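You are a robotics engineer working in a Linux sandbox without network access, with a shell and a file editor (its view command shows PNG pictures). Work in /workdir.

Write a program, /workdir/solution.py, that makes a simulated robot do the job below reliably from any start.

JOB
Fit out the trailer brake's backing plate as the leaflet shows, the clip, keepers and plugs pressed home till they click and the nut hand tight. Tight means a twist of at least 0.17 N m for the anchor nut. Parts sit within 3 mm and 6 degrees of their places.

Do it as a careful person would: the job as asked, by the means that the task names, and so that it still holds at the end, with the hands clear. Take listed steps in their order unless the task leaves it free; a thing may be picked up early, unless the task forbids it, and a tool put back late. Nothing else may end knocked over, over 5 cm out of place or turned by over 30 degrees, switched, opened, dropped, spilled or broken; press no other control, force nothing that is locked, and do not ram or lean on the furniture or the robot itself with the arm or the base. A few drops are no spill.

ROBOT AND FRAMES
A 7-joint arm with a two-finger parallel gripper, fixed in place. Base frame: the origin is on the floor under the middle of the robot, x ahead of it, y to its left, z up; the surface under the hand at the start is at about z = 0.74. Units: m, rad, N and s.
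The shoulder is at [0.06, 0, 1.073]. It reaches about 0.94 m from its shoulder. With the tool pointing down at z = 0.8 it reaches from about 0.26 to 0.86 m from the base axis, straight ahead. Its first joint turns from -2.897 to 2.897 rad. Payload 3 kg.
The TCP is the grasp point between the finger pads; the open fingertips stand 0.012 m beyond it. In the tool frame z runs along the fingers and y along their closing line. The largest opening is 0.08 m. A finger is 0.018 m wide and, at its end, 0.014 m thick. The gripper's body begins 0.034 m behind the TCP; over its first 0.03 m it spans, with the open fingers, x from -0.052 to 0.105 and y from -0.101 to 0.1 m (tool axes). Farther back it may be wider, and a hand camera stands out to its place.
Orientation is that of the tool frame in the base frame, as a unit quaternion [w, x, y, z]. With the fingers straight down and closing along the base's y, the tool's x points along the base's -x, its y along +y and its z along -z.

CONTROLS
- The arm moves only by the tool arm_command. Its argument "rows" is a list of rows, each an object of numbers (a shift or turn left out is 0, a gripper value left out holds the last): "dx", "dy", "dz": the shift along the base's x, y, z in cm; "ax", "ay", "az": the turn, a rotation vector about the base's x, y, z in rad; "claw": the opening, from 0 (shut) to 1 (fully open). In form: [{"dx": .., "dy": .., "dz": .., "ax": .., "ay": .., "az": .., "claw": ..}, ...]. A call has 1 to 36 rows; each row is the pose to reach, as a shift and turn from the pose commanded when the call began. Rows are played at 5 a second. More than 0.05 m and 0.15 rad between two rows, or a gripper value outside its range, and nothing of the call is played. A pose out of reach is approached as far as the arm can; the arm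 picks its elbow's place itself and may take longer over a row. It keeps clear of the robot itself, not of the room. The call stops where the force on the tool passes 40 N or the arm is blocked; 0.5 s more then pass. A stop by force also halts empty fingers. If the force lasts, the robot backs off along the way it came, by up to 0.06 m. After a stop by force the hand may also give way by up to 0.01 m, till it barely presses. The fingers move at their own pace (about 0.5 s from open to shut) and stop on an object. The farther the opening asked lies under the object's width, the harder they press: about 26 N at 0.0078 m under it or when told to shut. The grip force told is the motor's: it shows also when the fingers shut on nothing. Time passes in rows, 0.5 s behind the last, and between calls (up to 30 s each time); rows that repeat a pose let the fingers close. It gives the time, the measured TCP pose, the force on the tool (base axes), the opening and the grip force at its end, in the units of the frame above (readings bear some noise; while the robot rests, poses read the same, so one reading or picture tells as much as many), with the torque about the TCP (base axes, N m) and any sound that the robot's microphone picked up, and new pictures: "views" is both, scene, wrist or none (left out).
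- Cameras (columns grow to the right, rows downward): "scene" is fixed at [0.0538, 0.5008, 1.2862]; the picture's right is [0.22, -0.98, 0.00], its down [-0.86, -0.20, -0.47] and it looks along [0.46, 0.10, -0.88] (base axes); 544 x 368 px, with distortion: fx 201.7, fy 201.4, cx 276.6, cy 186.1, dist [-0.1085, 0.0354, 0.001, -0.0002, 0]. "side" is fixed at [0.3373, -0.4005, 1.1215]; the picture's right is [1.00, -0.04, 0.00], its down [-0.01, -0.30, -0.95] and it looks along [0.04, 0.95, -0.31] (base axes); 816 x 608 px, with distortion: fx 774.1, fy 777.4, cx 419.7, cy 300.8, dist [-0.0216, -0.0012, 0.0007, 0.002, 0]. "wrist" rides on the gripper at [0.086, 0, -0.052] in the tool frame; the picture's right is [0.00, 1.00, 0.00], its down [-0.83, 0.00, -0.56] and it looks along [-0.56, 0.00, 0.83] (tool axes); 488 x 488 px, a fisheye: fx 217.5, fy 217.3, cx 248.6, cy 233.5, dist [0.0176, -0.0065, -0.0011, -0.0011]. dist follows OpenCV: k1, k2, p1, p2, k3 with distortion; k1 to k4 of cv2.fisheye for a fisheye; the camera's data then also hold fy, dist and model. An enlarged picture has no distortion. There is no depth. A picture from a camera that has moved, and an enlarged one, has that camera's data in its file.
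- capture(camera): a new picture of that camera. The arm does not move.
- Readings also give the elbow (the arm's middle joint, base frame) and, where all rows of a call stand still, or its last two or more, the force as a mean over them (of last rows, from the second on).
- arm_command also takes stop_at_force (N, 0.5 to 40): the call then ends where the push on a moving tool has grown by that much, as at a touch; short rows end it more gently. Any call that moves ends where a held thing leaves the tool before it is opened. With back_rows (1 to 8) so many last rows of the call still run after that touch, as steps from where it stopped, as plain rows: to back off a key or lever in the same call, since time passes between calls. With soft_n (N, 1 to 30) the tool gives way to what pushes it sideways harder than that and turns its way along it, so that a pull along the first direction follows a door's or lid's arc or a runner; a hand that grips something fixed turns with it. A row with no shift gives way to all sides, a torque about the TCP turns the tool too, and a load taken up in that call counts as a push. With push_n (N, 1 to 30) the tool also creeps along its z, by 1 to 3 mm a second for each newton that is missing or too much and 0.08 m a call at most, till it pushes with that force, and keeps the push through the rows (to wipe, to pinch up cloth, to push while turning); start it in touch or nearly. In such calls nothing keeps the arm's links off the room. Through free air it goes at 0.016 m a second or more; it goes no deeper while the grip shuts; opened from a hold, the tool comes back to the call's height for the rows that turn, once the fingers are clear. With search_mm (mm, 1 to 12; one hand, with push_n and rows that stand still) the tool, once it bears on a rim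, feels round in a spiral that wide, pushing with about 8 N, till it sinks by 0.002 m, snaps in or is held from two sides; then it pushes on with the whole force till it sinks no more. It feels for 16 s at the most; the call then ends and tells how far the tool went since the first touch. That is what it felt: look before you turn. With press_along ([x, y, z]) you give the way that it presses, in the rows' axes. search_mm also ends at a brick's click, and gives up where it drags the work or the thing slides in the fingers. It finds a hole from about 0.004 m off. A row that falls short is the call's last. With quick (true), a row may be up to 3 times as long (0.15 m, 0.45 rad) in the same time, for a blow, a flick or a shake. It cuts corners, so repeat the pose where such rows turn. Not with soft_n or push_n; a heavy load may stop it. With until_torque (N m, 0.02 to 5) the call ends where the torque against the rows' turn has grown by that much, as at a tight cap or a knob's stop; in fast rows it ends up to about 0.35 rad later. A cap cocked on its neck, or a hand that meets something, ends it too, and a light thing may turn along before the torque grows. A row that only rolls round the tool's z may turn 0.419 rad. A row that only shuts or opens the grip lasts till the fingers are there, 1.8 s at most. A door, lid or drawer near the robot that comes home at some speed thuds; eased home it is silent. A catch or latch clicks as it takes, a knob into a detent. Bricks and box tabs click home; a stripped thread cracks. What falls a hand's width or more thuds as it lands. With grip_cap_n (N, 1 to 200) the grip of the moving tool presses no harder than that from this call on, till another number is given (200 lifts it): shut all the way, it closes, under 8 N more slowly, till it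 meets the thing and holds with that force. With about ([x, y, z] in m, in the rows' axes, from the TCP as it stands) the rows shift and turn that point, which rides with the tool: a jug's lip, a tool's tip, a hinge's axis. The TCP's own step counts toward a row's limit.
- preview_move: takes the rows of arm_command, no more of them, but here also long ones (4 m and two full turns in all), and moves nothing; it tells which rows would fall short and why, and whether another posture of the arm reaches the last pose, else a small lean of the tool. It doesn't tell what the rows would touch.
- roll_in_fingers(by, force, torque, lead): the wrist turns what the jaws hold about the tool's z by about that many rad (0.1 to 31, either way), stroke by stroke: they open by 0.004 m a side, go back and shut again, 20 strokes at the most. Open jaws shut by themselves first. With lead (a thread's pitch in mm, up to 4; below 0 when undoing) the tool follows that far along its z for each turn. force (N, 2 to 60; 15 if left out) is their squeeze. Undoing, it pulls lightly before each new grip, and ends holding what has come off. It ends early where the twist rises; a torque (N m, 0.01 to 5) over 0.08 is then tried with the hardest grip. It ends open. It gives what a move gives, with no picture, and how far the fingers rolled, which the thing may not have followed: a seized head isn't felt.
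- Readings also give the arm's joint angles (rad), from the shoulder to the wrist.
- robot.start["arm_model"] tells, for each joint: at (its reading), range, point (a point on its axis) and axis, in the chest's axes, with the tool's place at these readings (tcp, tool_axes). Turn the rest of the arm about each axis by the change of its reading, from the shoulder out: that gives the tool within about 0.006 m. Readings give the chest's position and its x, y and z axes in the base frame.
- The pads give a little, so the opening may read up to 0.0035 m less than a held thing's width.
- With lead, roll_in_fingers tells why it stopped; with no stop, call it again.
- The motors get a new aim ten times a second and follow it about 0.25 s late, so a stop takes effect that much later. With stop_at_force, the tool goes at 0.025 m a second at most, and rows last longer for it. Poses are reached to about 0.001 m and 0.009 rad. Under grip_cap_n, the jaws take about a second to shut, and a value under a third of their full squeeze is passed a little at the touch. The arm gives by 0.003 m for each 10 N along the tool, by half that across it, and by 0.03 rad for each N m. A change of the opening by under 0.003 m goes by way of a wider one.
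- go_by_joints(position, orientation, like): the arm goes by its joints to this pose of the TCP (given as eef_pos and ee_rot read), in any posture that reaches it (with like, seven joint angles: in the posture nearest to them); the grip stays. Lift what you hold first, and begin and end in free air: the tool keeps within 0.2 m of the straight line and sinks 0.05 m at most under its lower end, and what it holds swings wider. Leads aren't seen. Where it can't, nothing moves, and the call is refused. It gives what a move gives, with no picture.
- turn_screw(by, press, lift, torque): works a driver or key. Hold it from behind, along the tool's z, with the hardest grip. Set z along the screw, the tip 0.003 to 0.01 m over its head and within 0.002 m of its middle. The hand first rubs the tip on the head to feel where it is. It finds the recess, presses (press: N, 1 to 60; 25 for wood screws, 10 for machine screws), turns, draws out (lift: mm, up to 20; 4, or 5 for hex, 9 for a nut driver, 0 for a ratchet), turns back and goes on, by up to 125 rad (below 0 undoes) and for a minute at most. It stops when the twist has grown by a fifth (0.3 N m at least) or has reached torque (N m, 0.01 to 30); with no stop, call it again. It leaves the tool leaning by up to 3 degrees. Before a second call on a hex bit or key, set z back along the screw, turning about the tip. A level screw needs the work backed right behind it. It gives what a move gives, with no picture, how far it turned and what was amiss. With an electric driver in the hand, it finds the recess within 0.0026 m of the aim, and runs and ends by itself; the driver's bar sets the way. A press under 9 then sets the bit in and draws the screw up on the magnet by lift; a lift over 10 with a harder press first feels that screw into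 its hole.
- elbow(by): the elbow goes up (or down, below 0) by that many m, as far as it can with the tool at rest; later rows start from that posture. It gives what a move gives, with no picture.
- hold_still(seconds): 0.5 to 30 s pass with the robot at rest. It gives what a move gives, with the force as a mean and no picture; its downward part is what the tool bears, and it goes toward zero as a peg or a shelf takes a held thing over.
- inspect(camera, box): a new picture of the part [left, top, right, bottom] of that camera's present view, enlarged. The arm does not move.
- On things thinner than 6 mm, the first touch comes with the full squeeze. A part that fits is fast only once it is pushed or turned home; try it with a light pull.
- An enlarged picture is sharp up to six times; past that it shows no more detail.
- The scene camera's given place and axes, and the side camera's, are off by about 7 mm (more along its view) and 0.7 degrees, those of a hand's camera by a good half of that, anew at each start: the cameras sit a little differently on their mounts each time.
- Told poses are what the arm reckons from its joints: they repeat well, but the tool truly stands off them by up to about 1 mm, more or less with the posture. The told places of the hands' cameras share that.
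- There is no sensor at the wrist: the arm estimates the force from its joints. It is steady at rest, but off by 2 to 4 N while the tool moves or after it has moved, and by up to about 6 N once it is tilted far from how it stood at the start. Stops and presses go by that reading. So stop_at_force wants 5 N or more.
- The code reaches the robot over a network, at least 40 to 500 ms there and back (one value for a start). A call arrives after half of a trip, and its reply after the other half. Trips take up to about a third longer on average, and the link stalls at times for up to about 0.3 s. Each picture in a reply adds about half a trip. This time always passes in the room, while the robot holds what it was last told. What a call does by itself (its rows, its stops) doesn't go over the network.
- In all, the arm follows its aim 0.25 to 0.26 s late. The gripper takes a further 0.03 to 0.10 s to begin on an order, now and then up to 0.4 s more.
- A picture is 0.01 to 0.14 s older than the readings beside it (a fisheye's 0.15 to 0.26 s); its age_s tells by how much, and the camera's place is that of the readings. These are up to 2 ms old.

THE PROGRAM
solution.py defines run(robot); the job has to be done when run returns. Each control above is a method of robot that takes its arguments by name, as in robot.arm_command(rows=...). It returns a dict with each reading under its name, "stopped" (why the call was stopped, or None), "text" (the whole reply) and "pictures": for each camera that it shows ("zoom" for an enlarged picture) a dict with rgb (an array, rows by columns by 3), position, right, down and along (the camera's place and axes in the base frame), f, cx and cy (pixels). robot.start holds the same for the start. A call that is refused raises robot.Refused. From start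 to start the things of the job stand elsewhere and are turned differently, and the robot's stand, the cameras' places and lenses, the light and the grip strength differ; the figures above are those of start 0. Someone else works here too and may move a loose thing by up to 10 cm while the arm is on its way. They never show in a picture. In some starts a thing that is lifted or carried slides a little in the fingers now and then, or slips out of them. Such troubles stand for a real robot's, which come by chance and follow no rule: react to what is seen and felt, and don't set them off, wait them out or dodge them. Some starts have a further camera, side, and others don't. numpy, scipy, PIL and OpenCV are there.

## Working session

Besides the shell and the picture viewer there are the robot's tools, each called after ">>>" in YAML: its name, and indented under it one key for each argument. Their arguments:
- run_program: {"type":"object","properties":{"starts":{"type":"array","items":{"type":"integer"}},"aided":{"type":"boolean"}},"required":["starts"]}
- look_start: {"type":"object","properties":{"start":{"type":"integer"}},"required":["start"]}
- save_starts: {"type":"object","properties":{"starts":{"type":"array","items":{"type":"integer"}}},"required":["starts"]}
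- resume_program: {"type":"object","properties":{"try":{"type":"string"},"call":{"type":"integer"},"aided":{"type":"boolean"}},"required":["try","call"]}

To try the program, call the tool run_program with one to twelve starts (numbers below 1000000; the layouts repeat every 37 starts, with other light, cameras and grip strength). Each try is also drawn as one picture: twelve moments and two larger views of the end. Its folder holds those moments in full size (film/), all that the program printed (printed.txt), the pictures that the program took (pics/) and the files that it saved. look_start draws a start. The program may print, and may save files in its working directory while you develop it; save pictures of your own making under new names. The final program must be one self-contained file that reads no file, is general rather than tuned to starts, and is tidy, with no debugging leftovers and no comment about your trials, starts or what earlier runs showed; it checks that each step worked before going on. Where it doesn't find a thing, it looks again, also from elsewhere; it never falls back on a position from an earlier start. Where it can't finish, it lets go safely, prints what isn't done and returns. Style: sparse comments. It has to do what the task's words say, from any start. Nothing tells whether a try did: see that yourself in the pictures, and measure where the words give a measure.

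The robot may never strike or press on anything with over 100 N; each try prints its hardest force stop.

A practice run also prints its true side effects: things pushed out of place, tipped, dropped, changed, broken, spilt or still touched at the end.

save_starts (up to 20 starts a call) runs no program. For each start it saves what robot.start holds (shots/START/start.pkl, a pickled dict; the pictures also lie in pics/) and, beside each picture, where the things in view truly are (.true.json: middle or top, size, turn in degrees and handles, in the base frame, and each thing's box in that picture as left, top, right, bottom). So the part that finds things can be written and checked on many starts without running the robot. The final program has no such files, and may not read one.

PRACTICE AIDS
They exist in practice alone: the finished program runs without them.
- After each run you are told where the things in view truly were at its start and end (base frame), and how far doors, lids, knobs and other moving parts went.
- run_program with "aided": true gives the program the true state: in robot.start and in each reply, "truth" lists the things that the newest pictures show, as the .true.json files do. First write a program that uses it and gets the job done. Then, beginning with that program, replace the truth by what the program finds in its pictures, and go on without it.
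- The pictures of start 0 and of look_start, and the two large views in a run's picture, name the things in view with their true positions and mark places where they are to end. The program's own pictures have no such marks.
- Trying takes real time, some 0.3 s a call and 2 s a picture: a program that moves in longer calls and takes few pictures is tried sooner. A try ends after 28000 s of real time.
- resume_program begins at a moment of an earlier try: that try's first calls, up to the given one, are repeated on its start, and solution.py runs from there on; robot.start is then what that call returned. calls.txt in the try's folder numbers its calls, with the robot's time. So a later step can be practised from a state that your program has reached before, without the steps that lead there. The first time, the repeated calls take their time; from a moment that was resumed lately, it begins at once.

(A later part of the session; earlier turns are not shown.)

>>> run_program:
  starts: [13,19,2,5,1,6,7,9,10,11,12,14]

```text
start 13: the program ran to its end; ended at 946 s after 442 calls; force stops 0; side effects: none; picture: runs/014_start13/film.png
truly, at the start (base frame, m): curved magnet lever middle [0.506, 0.509, 0.782], turned -45.0 degrees; short green spring middle [0.423, 0.273, 0.755], turned 40.0 degrees; round brake magnet middle [0.402, 0.407, 0.759], turned -64.0 degrees; brown lined brake shoe middle [0.419, 0.577, 0.769], turned -45.0 degrees; grey lined brake shoe middle [0.946, 0.196, 0.766], turned 150.0 degrees; star wheel adjuster middle [0.764, 0.042, 0.763], turned -101.0 degrees; spring seat middle [0.801, 0.302, 0.76], turned -45.0 degrees; red hold down spring middle [0.804, 0.39, 0.751], turned -172.0 degrees; spring seat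 middle [0.834, 0.269, 0.76], turned -45.0 degrees; red hold down spring middle [0.647, 0.083, 0.76], turned -143.0 degrees; wide anchor washer middle [0.636, 0.134, 0.759], turned -45.0 degrees; white magnet clip middle [0.391, 0.665, 0.756], turned 151.0 degrees; gold spring keeper middle [0.829, 0.075, 0.754], turned 18.0 degrees; rubber blanking plug middle [0.73, 0.226, 0.758], turned 123.0 degrees; gold spring keeper middle [0.676, 0.165, 0.754], turned 84.0 degrees; rubber blanking plug middle [0.688, 0.115, 0.758], turned -22.0 degrees
truly, at the end (base frame, m): curved magnet lever middle [0.584, 0.362, 0.786], turned -45.0 degrees; short green spring middle [0.563, 0.301, 0.775], turned 76.0 degrees; round brake magnet middle [0.563, 0.3, 0.791], turned -86.0 degrees; brown lined brake shoe middle [0.557, 0.397, 0.781], turned -45.0 degrees; grey lined brake shoe middle [0.658, 0.295, 0.781], turned -45.0 degrees; star wheel adjuster middle [0.532, 0.268, 0.779], turned -45.0 degrees; spring seat middle [0.535, 0.413, 0.786], turned -105.0 degrees; red hold down spring middle [0.675, 0.273, 0.8], turned 123.0 degrees; spring seat middle [0.674, 0.273, 0.786], turned -48.0 degrees; red hold down spring middle [0.535, 0.413, 0.8], turned 112.0 degrees; wide anchor washer middle [0.677, 0.415, 0.785], turned 37.0 degrees; white magnet clip middle [0.563, 0.3, 0.809], turned 118.0 degrees; gold spring keeper middle [0.675, 0.273, 0.817], turned -17.0 degrees; rubber blanking plug middle [0.636, 0.289, 0.771], turned 68.0 degrees; gold spring keeper middle [0.535, 0.413, 0.817], turned 179.0 degrees; rubber blanking plug middle [0.666, 0.332, 0.772], turned 4.0 degrees

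start 19: the program ran to its end; ended at 920 s after 413 calls; force stops 0; side effects: none; picture: runs/014_start19/film.png
truly, at the start (base frame, m): curved magnet lever middle [0.449, 0.383, 0.774], turned -31.0 degrees; short green spring middle [0.253, 0.21, 0.751], turned -44.0 degrees; round brake magnet middle [0.375, 0.089, 0.756], turned -73.0 degrees; brown lined brake shoe middle [0.248, 0.416, 0.769], turned 126.0 degrees; grey lined brake shoe middle [0.796, -0.026, 0.769], turned -45.0 degrees; star wheel adjuster middle [0.648, -0.132, 0.763], turned -121.0 degrees; spring seat middle [0.766, 0.125, 0.76], turned -45.0 degrees; red hold down spring middle [0.738, 0.249, 0.751], turned -78.0 degrees; spring seat middle [0.799, 0.092, 0.76], turned -45.0 degrees; red hold down spring middle [0.835, 0.144, 0.751], turned -135.0 degrees; wide anchor washer middle [0.601, -0.042, 0.759], turned -45.0 degrees; white magnet clip middle [0.296, 0.295, 0.756], turned -49.0 degrees; gold spring keeper middle [0.543, -0.077, 0.75], turned -131.0 degrees; rubber blanking plug middle [0.885, 0.112, 0.749], turned 53.0 degrees; gold spring keeper middle [0.849, -0.137, 0.746], turned -68.0 degrees; rubber blanking plug middle [0.725, 0.022, 0.758], turned -98.0 degrees
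truly, at the end (base frame, m): curved magnet lever middle [0.547, 0.185, 0.786], turned -45.0 degrees; short green spring middle [0.527, 0.124, 0.775], turned -176.0 degrees; round brake magnet middle [0.526, 0.124, 0.791], turned -31.0 degrees; brown lined brake shoe middle [0.521, 0.22, 0.781], turned -45.0 degrees; grey lined brake shoe middle [0.623, 0.118, 0.781], turned -45.0 degrees; star wheel adjuster middle [0.495, 0.092, 0.779], turned -45.0 degrees; spring seat middle [0.499, 0.236, 0.786], turned -40.0 degrees; red hold down spring middle [0.499, 0.236, 0.8], turned -154.0 degrees; spring seat middle [0.639, 0.096, 0.786], turned -100.0 degrees; red hold down spring middle [0.639, 0.097, 0.8], turned 140.0 degrees; wide anchor washer middle [0.642, 0.239, 0.785], turned -140.0 degrees; white magnet clip middle [0.526, 0.123, 0.809], turned -94.0 degrees; gold spring keeper middle [0.499, 0.236, 0.817], turned 22.0 degrees; rubber blanking plug middle [0.6, 0.112, 0.772], turned -32.0 degrees; gold spring keeper middle [0.639, 0.096, 0.817], turned 157.0 degrees; rubber blanking plug middle [0.63, 0.155, 0.771], turned -61.0 degrees

start 2: the program ran to its end; ended at 1178 s after 744 calls; force stops 0; side effects: none; picture: runs/014_start2/film.png
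truly, at the start (base frame, m): curved magnet lever middle [0.471, 0.473, 0.782], turned -45.0 degrees; short green spring middle [0.286, 0.408, 0.755], turned -43.0 degrees; round brake magnet middle [0.279, 0.603, 0.756], turned 73.0 degrees; brown lined brake shoe middle [0.384, 0.541, 0.769], turned -45.0 degrees; grey lined brake shoe middle [0.796, 0.115, 0.769], turned -45.0 degrees; star wheel adjuster middle [0.916, -0.036, 0.754], turned -138.0 degrees; spring seat middle [0.766, 0.267, 0.76], turned -45.0 degrees; red hold down spring middle [0.674, 0.039, 0.76], turned 52.0 degrees; spring seat middle [0.799, 0.233, 0.76], turned -45.0 degrees; red hold down spring middle [0.68, 0.145, 0.76], turned -43.0 degrees; wide anchor washer middle [0.601, 0.099, 0.759], turned -45.0 degrees; white magnet clip middle [0.332, 0.372, 0.756], turned 180.0 degrees; gold spring keeper middle [0.729, 0.378, 0.746], turned 35.0 degrees; rubber blanking plug middle [0.649, -0.044, 0.749], turned 21.0 degrees; gold spring keeper middle [0.718, 0.216, 0.754], turned 120.0 degrees; rubber blanking plug middle [0.748, -0.076, 0.758], turned -135.0 degrees
truly, at the end (base frame, m): curved magnet lever middle [0.548, 0.327, 0.786], turned -45.0 degrees; short green spring middle [0.526, 0.265, 0.775], turned -38.0 degrees; round brake magnet middle [0.527, 0.265, 0.791], turned 16.0 degrees; brown lined brake shoe middle [0.521, 0.361, 0.781], turned -45.0 degrees; grey lined brake shoe middle [0.623, 0.26, 0.781], turned -45.0 degrees; star wheel adjuster middle [0.496, 0.234, 0.779], turned 135.0 degrees; spring seat middle [0.5, 0.378, 0.786], turned -40.0 degrees; red hold down spring middle [0.499, 0.378, 0.8], turned 47.0 degrees; spring seat middle [0.639, 0.238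, 0.786], turned -111.0 degrees; red hold down spring middle [0.64, 0.238, 0.8], turned -38.0 degrees; wide anchor washer middle [0.601, 0.099, 0.759], turned -45.0 degrees; white magnet clip middle [0.527, 0.265, 0.809], turned 155.0 degrees; gold spring keeper middle [0.499, 0.378, 0.817], turned -11.0 degrees; rubber blanking plug middle [0.63, 0.297, 0.771], turned 136.0 degrees; gold spring keeper middle [0.718, 0.216, 0.754], turned 120.0 degrees; rubber blanking plug middle [0.6, 0.254, 0.771], turned -51.0 degrees
Traceback (most recent call last):
  File "/workdir/devrun.py", line 77, in play
    job.fit(step)
    ~~~~~~~^^^^^^
  File "/workdir/src/f_job.py", line 551, in fit
    raise Stuck(f"the {step.kind.name} could not be fitted")
sol.Stuck: the keeper could not be fitted

start 5: the program ran to its end; ended at 1087 s after 580 calls; force stops 0; side effects: none; picture: runs/014_start5/film.png
truly, at the start (base frame, m): curved magnet lever middle [0.506, 0.297, 0.782], turned -45.0 degrees; short green spring middle [0.316, 0.387, 0.755], turned -42.0 degrees; round brake magnet middle [0.302, 0.227, 0.759], turned -81.0 degrees; brown lined brake shoe middle [0.419, 0.365, 0.769], turned -45.0 degrees; grey lined brake shoe middle [0.831, -0.062, 0.769], turned -45.0 degrees; star wheel adjuster middle [0.657, -0.196, 0.754], turned -35.0 degrees; spring seat middle [0.801, 0.09, 0.76], turned -45.0 degrees; red hold down spring middle [0.61, -0.146, 0.751], turned 102.0 degrees; spring seat middle [0.834, 0.057, 0.76], turned -45.0 degrees; red hold down spring middle [0.756, -0.211, 0.76], turned 105.0 degrees; wide anchor washer middle [0.636, -0.078, 0.759], turned -45.0 degrees; white magnet clip middle [0.357, 0.149, 0.756],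 turned 121.0 degrees; gold spring keeper middle [0.532, -0.05, 0.754], turned -23.0 degrees; rubber blanking plug middle [0.798, 0.03, 0.759], turned 6.0 degrees; gold spring keeper middle [0.464, 0.035, 0.754], turned -107.0 degrees; rubber blanking plug middle [0.897, -0.137, 0.758], turned -161.0 degrees
truly, at the end (base frame, m): curved magnet lever middle [0.583, 0.15, 0.786], turned -45.0 degrees; short green spring middle [0.562, 0.088, 0.775], turned -106.0 degrees; round brake magnet middle [0.562, 0.088, 0.791], turned -116.0 degrees; brown lined brake shoe middle [0.557, 0.184, 0.781], turned -45.0 degrees; grey lined brake shoe middle [0.658, 0.083, 0.781], turned -45.0 degrees; star wheel adjuster middle [0.532, 0.058, 0.779], turned -45.0 degrees; spring seat middle [0.535, 0.201, 0.786], turned -59.0 degrees; red hold down spring middle [0.535, 0.201, 0.8], turned -163.0 degrees; spring seat middle [0.674, 0.061, 0.786], turned -120.0 degrees; red hold down spring middle [0.675, 0.061, 0.8], turned -120.0 degrees; wide anchor washer middle [0.677, 0.202, 0.785], turned 42.0 degrees; white magnet clip middle [0.562, 0.088, 0.809], turned 107.0 degrees; gold spring keeper middle [0.675, 0.061, 0.817], turned 72.0 degrees; rubber blanking plug middle [0.666, 0.12, 0.772], turned -10.0 degrees; gold spring keeper middle [0.535, 0.201, 0.817], turned -159.0 degrees; rubber blanking plug middle [0.636, 0.077, 0.771], turned 19.0 degrees

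start 1: the program ran to its end; ended at 843 s after 484 calls; force stops 0; side effects: none; picture: runs/014_start1/film.png
truly, at the start (base frame, m): curved magnet lever middle [0.506, 0.509, 0.782], turned -45.0 degrees; short green spring middle [0.598, 0.577, 0.746], turned -60.0 degrees; round brake magnet middle [0.38, 0.315, 0.759], turned 145.0 degrees; brown lined brake shoe middle [0.33, 0.614, 0.768], turned -16.0 degrees; grey lined brake shoe middle [0.908, 0.111, 0.769], turned 97.0 degrees; star wheel adjuster middle [0.753, -0.043, 0.763], turned -132.0 degrees; spring seat middle [0.801, 0.302, 0.76], turned -45.0 degrees; red hold down spring middle [0.676, 0.107, 0.76], turned -1.0 degrees; spring seat middle [0.834, 0.269, 0.76], turned -45.0 degrees; red hold down spring middle [0.701, 0.142, 0.76], turned -155.0 degrees; wide anchor washer middle [0.636, 0.134, 0.759], turned -45.0 degrees; white magnet clip middle [0.554, 0.165, 0.756], turned -141.0 degrees; gold spring keeper middle [0.839, -0.028, 0.745], turned -18.0 degrees; rubber blanking plug middle [0.521, 0.136, 0.749], turned -107.0 degrees; gold spring keeper middle [0.762, 0.214, 0.754], turned -157.0 degrees; rubber blanking plug middle [0.739, 0.045, 0.758], turned -25.0 degrees
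truly, at the end (base frame, m): curved magnet lever middle [0.584, 0.362, 0.786], turned -45.0 degrees; short green spring middle [0.563, 0.3, 0.775], turned -85.0 degrees; round brake magnet middle [0.563, 0.301, 0.791], turned 109.0 degrees; brown lined brake shoe middle [0.557, 0.397, 0.781], turned -45.0 degrees; grey lined brake shoe middle [0.658, 0.295, 0.781], turned -45.0 degrees; star wheel adjuster middle [0.531, 0.269, 0.779], turned -45.0 degrees; spring seat middle [0.535, 0.413, 0.786], turned -53.0 degrees; red hold down spring middle [0.535, 0.413, 0.8], turned 134.0 degrees; spring seat middle [0.675, 0.273, 0.786], turned -39.0 degrees; red hold down spring middle [0.674, 0.274, 0.8], turned 150.0 degrees; wide anchor washer middle [0.677, 0.415, 0.785], turned -140.0 degrees; white magnet clip middle [0.562, 0.301, 0.809], turned -126.0 degrees; gold spring keeper middle [0.675, 0.273, 0.817], turned 28.0 degrees; rubber blanking plug middle [0.666, 0.332, 0.771], turned -12.0 degrees; gold spring keeper middle [0.535, 0.413, 0.817], turned -142.0 degrees; rubber blanking plug middle [0.636, 0.289, 0.772], turned 50.0 degrees

start 6: the program ran to its end; ended at 802 s after 409 calls; force stops 1, the hardest at 40 N; side effects: none; picture: runs/014_start6/film.png
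truly, at the start (base frame, m): curved magnet lever middle [0.294, 0.65, 0.782], turned -45.0 degrees; short green spring middle [0.154, 0.489, 0.755], turned -78.0 degrees; round brake magnet middle [0.087, 0.514, 0.756], turned 135.0 degrees; brown lined brake shoe middle [0.207, 0.718, 0.769], turned -45.0 degrees; grey lined brake shoe middle [0.619, 0.292, 0.769], turned -45.0 degrees; star wheel adjuster middle [0.633, 0.139, 0.754], turned 45.0 degrees; spring seat middle [0.589, 0.443, 0.76], turned -45.0 degrees; red hold down spring middle [0.287, 0.337, 0.76], turned 137.0 degrees; spring seat middle [0.622, 0.41, 0.76], turned -45.0 degrees; red hold down spring middle [0.447, 0.662, 0.751], turned 86.0 degrees; wide anchor washer middle [0.424, 0.276, 0.759], turned -45.0 degrees; white magnet clip middle [0.163, 0.799, 0.756], turned 150.0 degrees; gold spring keeper middle [0.535, 0.571, 0.746], turned 29.0 degrees; rubber blanking plug middle [0.472, 0.133, 0.749], turned -66.0 degrees; gold spring keeper middle [0.71, 0.434, 0.746], turned -74.0 degrees; rubber blanking plug middle [0.558, 0.128, 0.758], turned 76.0 degrees
truly, at the end (base frame, m): curved magnet lever middle [0.371, 0.503, 0.786], turned -45.0 degrees; short green spring middle [0.35, 0.441, 0.775], turned -152.0 degrees; round brake magnet middle [0.35, 0.442, 0.791], turned 104.0 degrees; brown lined brake shoe middle [0.345, 0.538, 0.781], turned -45.0 degrees; grey lined brake shoe middle [0.446, 0.437, 0.781], turned -44.0 degrees; star wheel adjuster middle [0.319, 0.411, 0.779], turned 135.0 degrees; spring seat middle [0.323, 0.554, 0.786], turned -10.0 degrees; red hold down spring middle [0.323, 0.554, 0.8], turned -169.0 degrees; spring seat middle [0.462, 0.414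, 0.786], turned 70.0 degrees; red hold down spring middle [0.463, 0.414, 0.8], turned 161.0 degrees; wide anchor washer middle [0.465, 0.557, 0.785], turned 40.0 degrees; white magnet clip middle [0.35, 0.442, 0.809], turned 115.0 degrees; gold spring keeper middle [0.323, 0.554, 0.817], turned 144.0 degrees; rubber blanking plug middle [0.454, 0.474, 0.771], turned 50.0 degrees; gold spring keeper middle [0.463, 0.414, 0.817], turned -109.0 degrees; rubber blanking plug middle [0.424, 0.431, 0.771], turned 161.0 degrees

start 7: the program ran to its end; ended at 875 s after 431 calls; force stops 0; side effects: none; picture: runs/014_start7/film.png
truly, at the start (base frame, m): curved magnet lever middle [0.364, 0.65, 0.782], turned -45.0 degrees; short green spring middle [0.37, 0.346, 0.755], turned -107.0 degrees; round brake magnet middle [0.12, 0.558, 0.756], turned 54.0 degrees; brown lined brake shoe middle [0.254, 0.746, 0.769], turned -41.0 degrees; grey lined brake shoe middle [0.69, 0.292, 0.769], turned -45.0 degrees; star wheel adjuster middle [0.576, 0.173, 0.767], turned -45.0 degrees; spring seat middle [0.66, 0.443, 0.76], turned -45.0 degrees; red hold down spring middle [0.528, 0.124, 0.751], turned -82.0 degrees; spring seat middle [0.693, 0.41, 0.76], turned -45.0 degrees; red hold down spring middle [0.778, 0.257, 0.76], turned 21.0 degrees; wide anchor washer middle [0.495, 0.276, 0.759], turned -45.0 degrees; white magnet clip middle [0.148, 0.64, 0.756], turned 14.0 degrees; gold spring keeper middle [0.614, 0.354, 0.754], turned -83.0 degrees; rubber blanking plug middle [0.575, 0.086, 0.751], turned 130.0 degrees; gold spring keeper middle [0.723, 0.182, 0.754], turned -153.0 degrees; rubber blanking plug middle [0.441, 0.204,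 0.749], turned 147.0 degrees
truly, at the end (base frame, m): curved magnet lever middle [0.442, 0.504, 0.786], turned -45.0 degrees; short green spring middle [0.421, 0.442, 0.775], turned -112.0 degrees; round brake magnet middle [0.421, 0.443, 0.791], turned 16.0 degrees; brown lined brake shoe middle [0.416, 0.538, 0.781], turned -45.0 degrees; grey lined brake shoe middle [0.517, 0.437, 0.781], turned -45.0 degrees; star wheel adjuster middle [0.388, 0.412, 0.779], turned -45.0 degrees; spring seat middle [0.393, 0.554, 0.786], turned -20.0 degrees; red hold down spring middle [0.393, 0.554, 0.8], turned 22.0 degrees; spring seat middle [0.533, 0.415, 0.786], turned 100.0 degrees; red hold down spring middle [0.534, 0.414, 0.8], turned -4.0 degrees; wide anchor washer middle [0.536, 0.556, 0.785], turned 40.0 degrees; white magnet clip middle [0.421, 0.443, 0.809], turned -21.0 degrees; gold spring keeper middle [0.393, 0.554, 0.817], turned -88.0 degrees; rubber blanking plug middle [0.494, 0.431, 0.772], turned -145.0 degrees; gold spring keeper middle [0.533, 0.414, 0.817], turned 172.0 degrees; rubber blanking plug middle [0.524, 0.474, 0.771], turned -98.0 degrees

start 9: the program ran to its end; ended at 834 s after 478 calls; force stops 1, the hardest at 40 N; side effects: none; picture: runs/014_start9/film.png
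truly, at the start (base frame, m): curved magnet lever middle [0.294, 0.509, 0.782], turned -45.0 degrees; short green spring middle [0.189, 0.436, 0.755], turned 18.0 degrees; round brake magnet middle [0.102, 0.404, 0.759], turned 80.0 degrees; brown lined brake shoe middle [0.204, 0.679, 0.766], turned 4.0 degrees; grey lined brake shoe middle [0.657, 0.058, 0.766], turned -142.0 degrees; star wheel adjuster middle [0.505, 0.031, 0.767], turned -45.0 degrees; spring seat middle [0.589, 0.302, 0.76], turned -45.0 degrees; red hold down spring middle [0.55, 0.263, 0.76], turned -45.0 degrees; spring seat middle [0.622, 0.269, 0.76], turned -45.0 degrees; red hold down spring middle [0.616, 0.351, 0.751], turned 123.0 degrees; wide anchor washer middle [0.424, 0.134, 0.759], turned -45.0 degrees; white magnet clip middle [0.192, 0.25, 0.747], turned -134.0 degrees; gold spring keeper middle [0.695, 0.299, 0.746], turned 126.0 degrees; rubber blanking plug middle [0.607, -0.07, 0.751], turned -167.0 degrees; gold spring keeper middle [0.34, 0.112, 0.746], turned 37.0 degrees; rubber blanking plug middle [0.679, 0.238, 0.758], turned -102.0 degrees
truly, at the end (base frame, m): curved magnet lever middle [0.371, 0.362, 0.786], turned -45.0 degrees; short green spring middle [0.35, 0.301, 0.775], turned 23.0 degrees; round brake magnet middle [0.35, 0.301, 0.791], turned 35.0 degrees; brown lined brake shoe middle [0.345, 0.396, 0.781], turned -45.0 degrees; grey lined brake shoe middle [0.446, 0.295, 0.781], turned -45.0 degrees; star wheel adjuster middle [0.319, 0.269, 0.779], turned -45.0 degrees; spring seat middle [0.322, 0.413, 0.786], turned 143.0 degrees; red hold down spring middle [0.322, 0.413, 0.8], turned -63.0 degrees; spring seat middle [0.463, 0.273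, 0.786], turned -95.0 degrees; red hold down spring middle [0.462, 0.274, 0.8], turned 38.0 degrees; wide anchor washer middle [0.465, 0.416, 0.785], turned 40.0 degrees; white magnet clip middle [0.351, 0.301, 0.809], turned -149.0 degrees; gold spring keeper middle [0.462, 0.273, 0.817], turned 71.0 degrees; rubber blanking plug middle [0.454, 0.332, 0.771], turned -55.0 degrees; gold spring keeper middle [0.322, 0.413, 0.817], turned -8.0 degrees; rubber blanking plug middle [0.423, 0.289, 0.771], turned -27.0 degrees

start 10: the program ran to its end; ended at 876 s after 490 calls; force stops 0; side effects: none; picture: runs/014_start10/film.png
truly, at the start (base frame, m): curved magnet lever middle [0.471, 0.473, 0.782], turned -45.0 degrees; short green spring middle [0.276, 0.419, 0.755], turned -53.0 degrees; round brake magnet middle [0.333, 0.656, 0.756], turned 154.0 degrees; brown lined brake shoe middle [0.384, 0.541, 0.769], turned -45.0 degrees; grey lined brake shoe middle [0.863, 0.1, 0.769], turned -27.0 degrees; star wheel adjuster middle [0.592, 0.008, 0.754], turned -55.0 degrees; spring seat middle [0.766, 0.267, 0.76], turned -45.0 degrees; red hold down spring middle [0.836, 0.281, 0.751], turned 121.0 degrees; spring seat middle [0.799, 0.233, 0.76], turned -45.0 degrees; red hold down spring middle [0.715, 0.402, 0.751], turned 148.0 degrees; wide anchor washer middle [0.601, 0.099, 0.759], turned -45.0 degrees; white magnet clip middle [0.245, 0.381, 0.756], turned 52.0 degrees; gold spring keeper middle [0.379, 0.2, 0.745], turned -56.0 degrees; rubber blanking plug middle [0.713, -0.081, 0.758], turned 83.0 degrees; gold spring keeper middle [0.711, 0.001, 0.754], turned 115.0 degrees; rubber blanking plug middle [0.721, 0.147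, 0.758], turned 48.0 degrees
truly, at the end (base frame, m): curved magnet lever middle [0.548, 0.326, 0.786], turned -45.0 degrees; short green spring middle [0.527, 0.265, 0.775], turned -126.0 degrees; round brake magnet middle [0.527, 0.265, 0.791], turned 90.0 degrees; brown lined brake shoe middle [0.521, 0.361, 0.781], turned -45.0 degrees; grey lined brake shoe middle [0.623, 0.26, 0.781], turned -45.0 degrees; star wheel adjuster middle [0.495, 0.234, 0.779], turned -45.0 degrees; spring seat middle [0.499, 0.377, 0.786], turned -40.0 degrees; red hold down spring middle [0.639, 0.238, 0.8], turned -154.0 degrees; spring seat middle [0.64, 0.237, 0.786], turned -100.0 degrees; red hold down spring middle [0.499, 0.378, 0.8], turned 64.0 degrees; wide anchor washer middle [0.642, 0.379, 0.785], turned 40.0 degrees; white magnet clip middle [0.527, 0.265, 0.809], turned 17.0 degrees; gold spring keeper middle [0.499, 0.378, 0.817], turned 66.0 degrees; rubber blanking plug middle [0.63, 0.297, 0.772], turned 138.0 degrees; gold spring keeper middle [0.639, 0.238, 0.817], turned -89.0 degrees; rubber blanking plug middle [0.6, 0.254, 0.772], turned 133.0 degrees

start 11: the program ran to its end; ended at 876 s after 455 calls; force stops 0; side effects: none; picture: runs/014_start11/film.png
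truly, at the start (base frame, m): curved magnet lever middle [0.471, 0.473, 0.782], turned -45.0 degrees; short green spring middle [0.226, 0.386, 0.751], turned 97.0 degrees; round brake magnet middle [0.301, 0.437, 0.759], turned 19.0 degrees; brown lined brake shoe middle [0.363, 0.658, 0.766], turned 33.0 degrees; grey lined brake shoe middle [0.796, 0.115, 0.769], turned -45.0 degrees; star wheel adjuster middle [0.696, -0.057, 0.763], turned -54.0 degrees; spring seat middle [0.766, 0.267, 0.76], turned -45.0 degrees; red hold down spring middle [0.88, 0.071, 0.76], turned -46.0 degrees; spring seat middle [0.799, 0.233, 0.76], turned -45.0 degrees; red hold down spring middle [0.704, 0.148, 0.76], turned -140.0 degrees; wide anchor washer middle [0.601, 0.099, 0.759], turned -45.0 degrees; white magnet clip middle [0.274, 0.57, 0.756], turned -24.0 degrees; gold spring keeper middle [0.617, 0.033, 0.754], turned -143.0 degrees; rubber blanking plug middle [0.772, 0.338, 0.749], turned 171.0 degrees; gold spring keeper middle [0.703, 0.421, 0.746], turned 126.0 degrees; rubber blanking plug middle [0.496, 0.094, 0.751], turned 128.0 degrees
truly, at the end (base frame, m): curved magnet lever middle [0.548, 0.327, 0.786], turned -45.0 degrees; short green spring middle [0.527, 0.265, 0.775], turned 97.0 degrees; round brake magnet middle [0.528, 0.266, 0.791], turned 7.0 degrees; brown lined brake shoe middle [0.522, 0.361, 0.781], turned -45.0 degrees; grey lined brake shoe middle [0.623, 0.259, 0.781], turned -44.0 degrees; star wheel adjuster middle [0.496, 0.234, 0.779], turned -45.0 degrees; spring seat middle [0.499, 0.378, 0.786], turned -38.0 degrees; red hold down spring middle [0.64, 0.237, 0.8], turned 89.0 degrees; spring seat middle [0.64, 0.237,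 0.786], turned -102.0 degrees; red hold down spring middle [0.5, 0.378, 0.8], turned -95.0 degrees; wide anchor washer middle [0.642, 0.38, 0.785], turned 40.0 degrees; white magnet clip middle [0.527, 0.266, 0.809], turned -69.0 degrees; gold spring keeper middle [0.499, 0.378, 0.817], turned -158.0 degrees; rubber blanking plug middle [0.6, 0.254, 0.772], turned -114.0 degrees; gold spring keeper middle [0.639, 0.238, 0.817], turned 111.0 degrees; rubber blanking plug middle [0.631, 0.297, 0.772], turned -140.0 degrees

start 12: the program ran to its end; ended at 919 s after 504 calls; force stops 0; side effects: none; picture: runs/014_start12/film.png
truly, at the start (base frame, m): curved magnet lever middle [0.471, 0.544, 0.782], turned -45.0 degrees; short green spring middle [0.335, 0.345, 0.751], turned 96.0 degrees; round brake magnet middle [0.227, 0.453, 0.757], turned 161.0 degrees; brown lined brake shoe middle [0.271, 0.601, 0.767], turned 53.0 degrees; grey lined brake shoe middle [0.896, 0.164, 0.769], turned 115.0 degrees; star wheel adjuster middle [0.657, 0.073, 0.763], turned 39.0 degrees; spring seat middle [0.766, 0.337, 0.76], turned -45.0 degrees; red hold down spring middle [0.667, -0.016, 0.751], turned -36.0 degrees; spring seat middle [0.799, 0.304, 0.76], turned -45.0 degrees; red hold down spring middle [0.743, 0.032, 0.76], turned 177.0 degrees; wide anchor washer middle [0.601, 0.17, 0.759], turned -45.0 degrees; white magnet clip middle [0.338, 0.689, 0.756], turned 82.0 degrees; gold spring keeper middle [0.537, 0.127, 0.746], turned -128.0 degrees; rubber blanking plug middle [0.58, 0.079, 0.751], turned -52.0 degrees; gold spring keeper middle [0.473, 0.23, 0.754], turned -120.0 degrees; rubber blanking plug middle [0.808, 0.032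, 0.749], turned 134.0 degrees
truly, at the end (base frame, m): curved magnet lever middle [0.548, 0.398, 0.786], turned -45.0 degrees; short green spring middle [0.527, 0.336, 0.775], turned 104.0 degrees; round brake magnet middle [0.527, 0.337, 0.791], turned 24.0 degrees; brown lined brake shoe middle [0.522, 0.432, 0.781], turned -46.0 degrees; grey lined brake shoe middle [0.623, 0.33, 0.781], turned -45.0 degrees; star wheel adjuster middle [0.496, 0.305, 0.779], turned 135.0 degrees; spring seat middle [0.5, 0.448, 0.786], turned -20.0 degrees; red hold down spring middle [0.5, 0.448, 0.8], turned -111.0 degrees; spring seat middle [0.639, 0.309, 0.786], turned -62.0 degrees; red hold down spring middle [0.64, 0.308, 0.8], turned 101.0 degrees; wide anchor washer middle [0.642, 0.45, 0.785], turned -142.0 degrees; white magnet clip middle [0.527, 0.336, 0.809], turned 27.0 degrees; gold spring keeper middle [0.639, 0.308, 0.817], turned -174.0 degrees; rubber blanking plug middle [0.63, 0.368, 0.772], turned 14.0 degrees; gold spring keeper middle [0.499, 0.448, 0.817], turned 146.0 degrees; rubber blanking plug middle [0.6, 0.325, 0.771], turned -141.0 degrees

start 14: the program ran to its end; ended at 684 s after 371 calls; force stops 0; side effects: none; picture: runs/014_start14/film.png
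truly, at the start (base frame, m): curved magnet lever middle [0.4, 0.473, 0.782], turned -45.0 degrees; short green spring middle [0.462, 0.554, 0.755], turned -50.0 degrees; round brake magnet middle [0.206, 0.602, 0.756], turned 166.0 degrees; brown lined brake shoe middle [0.182, 0.436, 0.769], turned 37.0 degrees; grey lined brake shoe middle [0.725, 0.115, 0.769], turned -45.0 degrees; star wheel adjuster middle [0.611, -0.004, 0.767], turned -45.0 degrees; spring seat middle [0.695, 0.267, 0.76], turned -45.0 degrees; red hold down spring middle [0.833, 0.199, 0.751], turned 131.0 degrees; spring seat middle [0.728, 0.233, 0.76], turned -45.0 degrees; red hold down spring middle [0.675, 0.382, 0.751], turned 178.0 degrees; wide anchor washer middle [0.53, 0.099, 0.759], turned -45.0 degrees; white magnet clip middle [0.348, 0.228, 0.756], turned 58.0 degrees; gold spring keeper middle [0.794, 0.07, 0.754], turned 61.0 degrees; rubber blanking plug middle [0.839, 0.098, 0.758], turned 103.0 degrees; gold spring keeper middle [0.584, 0.128, 0.754], turned 79.0 degrees; rubber blanking plug middle [0.675, -0.042, 0.758], turned -7.0 degrees
truly, at the end (base frame, m): curved magnet lever middle [0.477, 0.326, 0.786], turned -45.0 degrees; short green spring middle [0.456, 0.265, 0.775], turned -124.0 degrees; round brake magnet middle [0.456, 0.265, 0.791], turned 102.0 degrees; brown lined brake shoe middle [0.451, 0.361, 0.781], turned -45.0 degrees; grey lined brake shoe middle [0.553, 0.26, 0.781], turned -45.0 degrees; star wheel adjuster middle [0.425, 0.235, 0.779], turned -46.0 degrees; spring seat middle [0.429, 0.378, 0.786], turned -40.0 degrees; red hold down spring middle [0.569, 0.238, 0.8], turned -144.0 degrees; spring seat middle [0.569, 0.237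, 0.786], turned -100.0 degrees; red hold down spring middle [0.429, 0.377, 0.8], turned -87.0 degrees; wide anchor washer middle [0.571, 0.38, 0.785], turned 40.0 degrees; white magnet clip middle [0.456, 0.265, 0.809], turned 53.0 degrees; gold spring keeper middle [0.569, 0.238, 0.817], turned -4.0 degrees; rubber blanking plug middle [0.53, 0.254, 0.771], turned 158.0 degrees; gold spring keeper middle [0.429, 0.378, 0.817], turned 135.0 degrees; rubber blanking plug middle [0.56, 0.297, 0.771], turned -163.0 degrees
```

```bash
cd /workdir; cat > summ.py <<'E'
import sys,glob,re
def vec(s): return [[float(x) for x in v.split()] for v in re.findall(r'\[([-0-9. ]+)\]',s)]
for run in sorted(glob.glob(f'runs/{sys.argv[1]}'),key=lambda r:int(r.split('start')[1])):
    print('#####',run); step=''
    for l in open(run+'/log.txt'):
        l=l.rstrip(); w=l.split(); t=' '.join(w[2:])
        if '=====' in l: step=w[3]; continue
        bad=False
        if t.startswith(('lost','travel failed','take failed','no take','felt','rolled','drawn','untwisted','on plate','STUCK','DROP','TRUTH','nudge')) or 'Error' in l or 'Stuck' in l: bad=True
        elif t.startswith('examine'): bad=max(float(x) for x in re.findall(r'\((-?[0-9.]+)\)',t))<0.58
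        elif t.startswith('pregrasp'): bad=float(w[3])<0.45 or float(t.split('astray')[1].split()[0])>1.7
        elif t.startswith('in hand'): v=vec(t)[0]; bad=float(w[4])<0.4 or max(map(abs,v[:3]))>2.5 or max(map(abs,v[3:]))>100
        elif t.startswith('inserted'): bad=vec(t)[0][2]>8 or (vec(t)[0][2]>1.5 and int(step) not in (3,6,7,13,14,16))
        elif t.startswith('pressed'): bad='False' in t
        elif t.startswith('check'): bad=float(w[3])+float(w[4])<0.85 or max(map(abs,vec(t)[0][:3]))>1.5
        elif t.startswith('stock'): bad=int(w[0])>40 or w[3]!='17'; l=l[:24]
        elif t.startswith('down'): bad=abs(vec(t)[0][2])>2.5
        if bad: print(step,re.sub(r' +',' ',re.sub('; the commanded.*','',l))[:int(sys.argv[2]) if len(sys.argv)>2 else 130])
E
python3 summ.py '014*' | awk '/start2$/{f=1} /start5$/{f=0} !f || n++<28'
```

```text
##### runs/014_start1
##### runs/014_start2
8  214 405 lost adjuster [474.2 4.3 69.0]
8  236 429 stock 17 wash
8  246 457 lost adjuster [479.3 4.1 69.5]
8  272 499 stock 17 wash
13  379 701 no take False
13  399 722 stock 17 keep
14  423 767 no take False
14  443 788 stock 17 keep
14  447 798 no take False
14  467 820 stock 17 keep
14  471 829 no take False
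14  491 850 stock 17 keep
14  495 860 no take False
14  516 882 stock 17 keep
14  520 892 no take False
14  540 914 stock 17 keep
14  545 924 no take False
14  565 945 stock 17 keep
14  569 954 no take False
14  591 977 stock 17 keep
14  595 987 no take False
14  616 1010 stock 17 keep
14  621 1020 no take False
14  641 1041 stock 17 keep
14  645 1050 no take False
14  666 1072 stock 17 keep
14  670 1082 no take False
##### runs/014_start5
0  55 86 check 0.65 0.76 [0.3 1.7 -0.1 -1.6 0.3 0.5]
1  68 107 travel failed stopped in row 7: the held thing left the tool
1  69 108 lost green spring [-287.5 -30.2 89.8]
1  90 123 stock 17 grey
5  187 298 in hand 0.82 [0.6 -0.8 3.0 11.2 5.2 -0.1] 7.80
7  255 421 inserted [0.4 -0.3 8.5 -7.7 2.4 -3.9] stopped in row 3: the force on the tool changed by as much as was asked
13  375 617 lost keeper [-33.7 -166.0 64.3]
13  396 635 stock 17 wash
16  485 789 travel failed stopped in row 12: the held thing left the tool
16  486 790 lost nut [-118.1 101.0 88.3]
16  512 815 on plate [88.9 148.0 0.2] 56.90 0.46
16  517 843 examine nut [('nut', (0.15))] moved [-6.6 -9.8 0.8] tilt 63.30 gap -0.61
16  517 843 on plate [-8.5 26.3 1.1] 90.00 0.28
16  521 850 examine nut [('nut', (0.2))] moved [1.0 -1.5 -0.4] tilt 90.00 gap 0.39
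16  521 850 on plate [42.5 150.4 0.4] 68.10 0.28
16  525 856 examine nut [('nut', (0.08))] moved [7.5 0.6 -7.8] tilt 75.40 gap 0.92
16  525 856 on plate [-19.7 -35.4 13.0] 83.60 0.26
16  530 868 examine nut [('nut', (0.17))] moved [7.1 2.9 -0.4] tilt 58.80 gap -30.86
16  530 868 stock 16
16  555 896 stock 17 nut 
16  573 922 inserted [-0.5 0.3 8.6 1.1 1.4 -3.5] stopped in row 10: the force on the tool changed by as much as was asked
16  574 970 rolled 15 [-0.1 0.3 8.2 25.8 -20.9 -2444.4] None
16  575 1028 rolled 15 [-0.5 0.5 6.6 25.5 -29.6 -1739.7] None
16  576 1081 rolled 25 [-0.8 0.4 7.3 -5.8 -10.2 -276.5] the twist at the wrist rose to the torque asked for
##### runs/014_start6
12  299 597 pregrasp 0.06 shift [-0.8 -0.8 -0.7] astray 1.35 tool tilt 0.00 hold [0.0 -0.0 7.5] open 24.90
12  299 597 no take True
12  303 605 examine red spring [('red spring', (0.13))] moved [-9.0 2.4 -3.2] tilt 90.00 gap -0.34
12  323 627 stock 17 wash
12  341 667 inserted [0.0 -0.2 1.7 1.4 -6.2 -2.0] None [-1.1 -1.1 1.7]
##### runs/014_start7
8  286 589 check 0.53 0.90 [-2.1 1.2 -0.2 -1.0 -1.0 -0.7]
##### runs/014_start9
4  145 249 in hand 0.82 [-3.2 -0.1 4.8 4.4 -89.6 -2.2] 7.60
11  314 550 travel failed stopped in row 11: the held thing left the tool
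11  315 551 lost red spring [-96.7 0.7 88.6]
11  342 580 on plate [16.4 -19.9 1.8] 83.00 0.60
11  346 601 stock 17 wash
##### runs/014_start10
5  152 274 drawn 16.69 [1.2 -0.9 5.8 18.1 5.2 2.4] None 8.10
13  369 666 travel failed stopped in row 7: the held thing left the tool
13  370 668 lost keeper [-355.6 -73.5 95.0]
13  393 686 stock 17 wash
##### runs/014_start11
6  202 404 travel failed stopped in row 21: the held thing left the tool
6  203 406 lost plug [-311.6 -94.3 117.9]
6  223 425 stock 17 wash
##### runs/014_start12
5  150 285 drawn 3.73 [0.6 0.6 2.1 3.0 1.1 -2.1] None 7.80
8  267 521 travel failed stopped in row 9: the held thing left the tool
8  268 523 lost adjuster [154.2 -131.8 109.5]
8  292 553 examine adjuster [('adjuster', (0.57))] moved [0.0 0.3 0.6] tilt 89.80 gap 0.52
8  292 553 stock 17 wash
8  296 560 examine adjuster [('adjuster', (0.57))] moved [-0.1 -0.0 0.1] tilt 90.10 gap 0.63
10  366 693 inserted [0.8 0.5 1.7 1.1 -3.4 -0.2] None [-0.9 -0.2 5.4]
12  398 748 pregrasp 0.03 shift [0.1 0.0 0.1] astray 0.16 tool tilt 0.00 hold [-0.0 -0.0 2.0] open 24.90
12  398 748 no take True
12  402 755 examine red spring [('red spring', (0.05))] moved [-8.0 0.9 -3.0] tilt 90.00 gap -0.04
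12  423 776 stock 17 wash
##### runs/014_start13
5  144 232 pregrasp 0.71 shift [-0.5 -0.1 -1.8] astray 1.76 tool tilt 22.30 hold [6.6 -121.7 36.7] open 23.13
5  151 254 drawn 10.36 [0.3 -0.0 -0.2 -3.4 0.7 1.6] None 7.60
8  242 401 check 0.55 0.94 [0.9 -2.0 -0.2 0.9 0.9 1.9]
16  433 725 inserted [-0.2 0.4 8.9 2.0 -4.0 -4.9] stopped in row 10: the force on the tool changed by as much as was asked
16  434 783 rolled 15 [0.1 0.2 6.8 7.4 -5.9 695.1] None
16  435 841 rolled 15 [-0.2 -0.3 5.2 16.1 -17.4 1388.1] None
16  436 905 rolled 25 [0.5 0.1 3.7 13.9 6.9 -889.7] None
16  437 916 rolled -2 [0.2 -0.0 4.0 13.0 -9.7 1106.6] None
16  438 940 rolled 25 [0.1 -0.2 3.9 8.5 -14.1 1755.5] the twist at the wrist rose to the torque asked for
##### runs/014_start14
##### runs/014_start19
16  404 703 inserted [-0.1 -0.3 9.0 1.9 1.5 2.3] stopped in row 10: the force on the tool changed by as much as was asked
16  405 759 rolled 15 [0.3 -0.7 7.2 1.3 12.0 690.2] None
16  406 818 rolled 15 [0.3 -1.1 5.0 12.1 15.9 1382.4] None
16  407 881 rolled 25 [0.4 -1.6 3.8 -21.4 12.4 -1398.9] None
16  408 899 rolled -2 [1.6 -0.5 4.1 5.9 6.8 603.7] None
16  409 912 rolled 25 [0.9 -0.1 4.0 -15.0 10.9 -1389.0] the twist at the wrist rose to the torque asked for
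```

```bash
cd /workdir; awk '/== 8 /,/== 9 /' runs/014_start2/log.txt | cut -c1-170; awk '/== 13 /,/== 14 /' runs/014_start2/log.txt | cut -c1-170 | head -5; grep -B2 -A1 "passes\|passed\|40 N" runs/014_start6/calls.log runs/014_start9/calls.log -h | cut -c1-400; grep -n "^21[1-4] " runs/014_start2/calls.log | cut -c1-300
```

```text
 203   380 ===== 8 adjuster cpu 34.85
 207   392 examine adjuster [('adjuster', (0.69))] moved [0.9 0.4 -0.8] tilt 89.20 gap -0.67
 209   395 pregrasp 0.62 shift [0.4 -0.0 -0.3] astray 0.46 tool tilt 40.00 hold [-0.0 -0.0 20.2] open 13.80
 212   401 gripped [0.3 0.5 -0.4 -6.0 4.5 -1.6] 5.10 5.80 [0.0 -1.2 3.5]
 214   405 lost adjuster [474.2 4.3 69.0]
 236   429 stock 17 washer [169.4 -125.0] 0 q0.83; adjuster [492.5 2.2] 92 q0.71; keeper [169.3 40.7] 0 q0.70; keeper [63.8 161.4] 26 q0.69; red spring [192.1 -37.5] 0 q0
 240   445 examine adjuster [('adjuster', (0.69))] moved [0.7 0.3 -0.9] tilt 89.50 gap -0.89
 242   448 pregrasp 0.67 shift [0.5 -0.4 -0.0] astray 0.63 tool tilt 40.00 hold [0.0 -0.0 20.2] open 13.80
 245   454 gripped [-0.4 0.3 0.8 -0.4 0.7 -2.1] 5.10 5.80 [-0.1 -0.7 2.5]
 246   457 lost adjuster [479.3 4.1 69.5]
 272   499 examine adjuster [('adjuster', (0.67))] moved [-0.9 0.6 0.5] tilt 90.30 gap 0.53
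 272   499 stock 17 washer [169.3 -125.1] 0 q0.89; keeper [169.3 40.7] 0 q0.75; keeper [62.4 159.7] 90 q0.51; red spring [192.7 -37.3] 0 q0.81; red spring [263.4 -116.0] 
 276   513 examine adjuster [('adjuster', (0.68))] moved [0.5 -0.4 -0.3] tilt 90.10 gap 0.19
 278   517 pregrasp 0.66 shift [1.2 -0.4 -0.1] astray 1.31 tool tilt 40.00 hold [0.0 0.0 20.2] open 13.80
 281   523 gripped [0.3 -0.0 0.3 2.0 2.8 -1.4] 5.10 5.80 [2.3 0.3 2.0]
 283   526 in hand 0.92 [-0.6 -0.1 -1.1 -1.9 -0.0 -1.9] 5.10
 285   532 in hand 0.92 [0.3 0.1 0.6 -9.1 0.0 4.2] 5.10
 286   532 sight [-0.1 0.2 -0.4 -0.9 1.0 1.2]
 289   537 aligned [0.2 0.1 0.4 1.3 -1.4 -6.8] early 0
 290   541 inserted [-0.5 0.1 0.1 -1.4 -0.3 2.1] stopped in row 18: the force on the tool changed by as much as was asked; the commanded pose now lies on the row's line, 
 293   545 check 0.45 0.88 [-0.3 0.4 0.3 -0.1 -0.1 8.0]
 293   545 ===== 9 seat cpu 43.71
 375   693 ===== 13 keeper cpu 51.81
 379   701 examine keeper [('keeper', (0.76))] moved [0.5 0.1 -0.3] tilt 0.00 gap -0.33
 379   701 no take False
 399   722 stock 17 keeper [169.6 41.1] 0 q0.76; washer [169.1 -125.0] 0 q0.85; keeper [62.9 162.7] 0 q0.76; nut [85.8 -191.4] 28 q0.47
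 403   732 examine keeper [('keeper', (0.75))] moved [0.1 0.0 -0.7] tilt 0.00 gap -0.66
266 531.50 arm_command {'rows': 2} [462.4 414.2 835.2] [-0.3 1.1 0.6] 0.021 27.3 [1.46, 0.57, -0.65, 2.09, 0.56, 0.66, 1.3] ['cmd', '[-0.4 -0.7 0.4]', 'err', '[0.2 0.0 0.5]']
267 536.20 arm_command {'rows': 19, 'stop_at_force': 7} [462.1 414.0 796.1] [-0.7 0.1 4.1] 0.021 27.4 [1.4, 0.65, -0.58, 2.07, 0.63, 0.6, 1.26] ['cmd', '[-0.2 -0.0 -40.8]', 'err', '[-0.1 -0.2 1.7]']
268 537.50 arm_command {'rows': 2} [461.9 414.2 795.3] [-0.1 -0.5 0.6] 0.0322 0.0 [1.4, 0.65, -0.58, 2.07, 0.63, 0.6, 1.26] ['cmd', '[0.0 0.0 0.0]', 'err', '[-0.2 0.2 -0.8]', 'stopped in row 1: the force on the tool passed its limit at 40 N (the readings are from after the stop); the commanded pose is now the measured one']
269 539.70 arm_command {'rows': 7} [461.5 414.0 840.0] [0.0 0.4 -1.3] 0.0261 0.1 [1.45, 0.55, -0.65, 2.1, 0.54, 0.66, 1.31] ['cmd', '[0.0 0.0 45.0]', 'err', '[-0.4 -0.2 -0.3]']
270 539.70 inspect {'camera': 'wrist'}
271 542.50 elbow {'by': 0.25} [461.6 414.0 840.0] [0.4 0.3 -0.8] 0.0261 0.0 [1.01, 0.45, -0.2, 2.12, 0.16, 0.58, 1.57] ['out of reach, approached as far as the arm can: row 1', 'stops so far: 1, the hardest at 40 N']
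272 545.20 arm_command {'rows': 9} [283.7 337.7 863.9] [0.9 -0.5 0.5] 0.08 0.0 [1.09, 0.01, -0.11, 2.71, 0.01, 0.42, 1.32] ['cmd', '[-178.0 -76.8 23.8]', 'err', '[0.1 0.5 0.1]']
--
66 110.70 arm_command {'rows': 2} [339.9 373.5 800.6] [-1.2 -1.1 -2.3] 0.0194 44.6 [1.13, 0.33, -0.18, 2.48, 0.2, 0.35, -0.27] ['cmd', '[0.7 0.7 -0.2]', 'err', '[-0.5 0.2 -0.6]']
67 115.40 arm_command {'rows': 20, 'stop_at_force': 7} [341.0 373.6 774.4] [-2.4 -1.1 0.4] 0.0194 45.1 [1.1, 0.41, -0.14, 2.46, 0.23, 0.29, -0.3] ['cmd', '[0.5 -0.2 -27.5]', 'err', '[0.6 0.3 1.3]']
68 116.30 arm_command {'rows': 2} [341.0 373.5 773.9] [-0.5 -0.5 1.2] 0.0263 0.1 [1.11, 0.41, -0.14, 2.46, 0.22, 0.28, -0.29] ['cmd', '[0.0 0.0 0.0]', 'err', '[0.0 -0.1 -0.5]', 'stopped in row 1: the force on the tool passed its limit at 40 N (the readings are from after the stop); the commanded pose is now the measured one']
69 118.40 arm_command {'rows': 7} [341.4 373.3 818.7] [-1.9 -0.3 -1.1] 0.0263 0.0 [1.14, 0.28, -0.19, 2.49, 0.16, 0.38, -0.24] ['cmd', '[0.3 -0.2 45.0]', 'err', '[0.1 -0.0 -0.2]']
--
261 462.40 arm_command {'rows': 16} [587.6 307.4 862.9] [-1.5 -1.1 -0.7] 0.0799 0.0 [1.1, 0.57, -0.6, 1.97, 0.47, 0.75, 1.62] ['cmd', '[3.0 4.8 0.3]', 'err', '[-0.1 -0.1 0.1]']
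262 462.40 inspect {'camera': 'wrist'}
263 464.60 elbow {'by': 0.25} [587.6 307.4 863.1] [-2.1 -1.1 -0.4] 0.0799 0.1 [1.04, 0.55, -0.53, 1.97, 0.41, 0.74, 1.66] ['out of reach, approached as far as the arm can: row 1', 'stops so far: 1, the hardest at 40 N']
264 466.70 arm_command {'rows': 7} [588.4 302.9 816.8] [-0.3 0.2 1.0] 0.0295 0.0 [0.92, 0.61, -0.4, 1.98, 0.41, 0.62, 1.26] ['cmd', '[0.7 -4.4 -46.2]', 'err', '[0.1 -0.1 -0.1]']
--
313 546.40 inspect {'camera': 'wrist'}
314 549.60 arm_command {'rows': 12} [323.7 412.7 849.7] [-2.1 -0.1 0.2] 0.0 34.6 [1.25, 0.24, -0.23, 2.43, 0.11, 0.48, 1.71] ['cmd', '[-227.4 149.3 14.8]', 'err', '[1.8 -0.9 9.8]', 'stopped in row 11: the held thing left the tool; the commanded pose is now the measured one']
315 551.20 hold_still {'seconds': 1.0} [323.9 412.7 849.7] [-1.9 0.5 -0.3] 0.0 34.8 [1.25, 0.24, -0.23, 2.43, 0.11, 0.48, 1.71] ['mean force: [-2.02, 0.46, -0.11]', 'stops so far: 1, the hardest at 40 N']
316 556.70 arm_command {'rows': 24} [126.0 609.0 1000.6] [-0.5 1.1 0.4] 0.0799 0.0 [1.34, 0.35, 0.19, 1.77, -0.25, 1.2, -0.42] ['cmd', '[-198.3 196.9 151.2]', 'err', '[0.4 -0.6 -0.3]']
--
437 766.30 arm_command {'rows': 2} [323.2 414.2 826.5] [-1.8 1.5 0.0] 0.0299 0.1 [0.3, 0.4, 0.64, 2.37, -0.28, 0.54, 1.16] ['cmd', '[0.0 0.0 0.0]', 'err', '[0.0 0.4 0.3]']
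438 768.30 arm_command {'rows': 7} [323.1 413.8 871.7] [-1.3 0.0 -2.2] 0.0299 0.0 [0.23, 0.27, 0.74, 2.38, -0.14, 0.63, 1.07] ['cmd', '[0.0 0.1 45.0]', 'err', '[-0.1 -0.5 0.2]']
439 770.20 elbow {'by': 0.25} [323.4 414.6 871.6] [-1.5 -0.2 -0.2] 0.0299 0.1 [0.7, 0.21, 0.28, 2.38, 0.08, 0.63, 0.92] ['out of reach, approached as far as the arm can: row 1', 'stops so far: 1, the hardest at 40 N']
440 773.40 arm_command {'rows': 13} [691.5 304.5 850.1] [-1.5 -0.1 0.2] 0.0796 0.1 [0.48, 0.73, -0.03, 1.58, 0.03, 0.83, 1.13] ['cmd', '[368.1 -110.1 -22.0]', 'err', '[-0.0 0.0 0.5]']
211:211 399.40 arm_command {'rows': 11, 'stop_at_force': 7} [906.9 -25.6 768.6] [0.8 -0.8 3.4] 0.0141 0.1 [0.31, 1.38, -0.56, 0.92, -0.14, 0.54, -1.9] ['cmd', '[0.1 0.8 -28.1]', 'err', '[0.3 0.5 -0.4]']
212:212 400.80 arm_command {'rows': 2} [906.9 -25.7 768.7] [0.0 -1.2 3.5] 0.0051 42.6 [0.31, 1.38, -0.55, 0.92, -0.14, 0.54, -1.9] ['cmd', '[0.0 0.0 0.0]', 'err', '[0.0 -0.1 0.1]']
213:213 403.70 arm_command {'rows': 10} [907.1 -25.8 830.8] [-1.2 0.8 0.3] 0.0 32.4 [0.34, 1.22, -0.54, 1.05, -0.16, 0.56, -1.94] ['cmd', '[0.0 0.0 62.0]', 'err', '[0.2 -0.1 0.1]', 'stopped in row 10: the held thing left the tool; the commanded pose is now the measured one']
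214:214 405.40 hold_still {'seconds': 1.0} [907.1 -25.8 830.8] [-1.2 0.8 0.4] 0.0 32.6 [0.34, 1.22, -0.54, 1.05, -0.16, 0.56, -1.94] ['mean force: [-1.15, 1.01, 0.23]']
```

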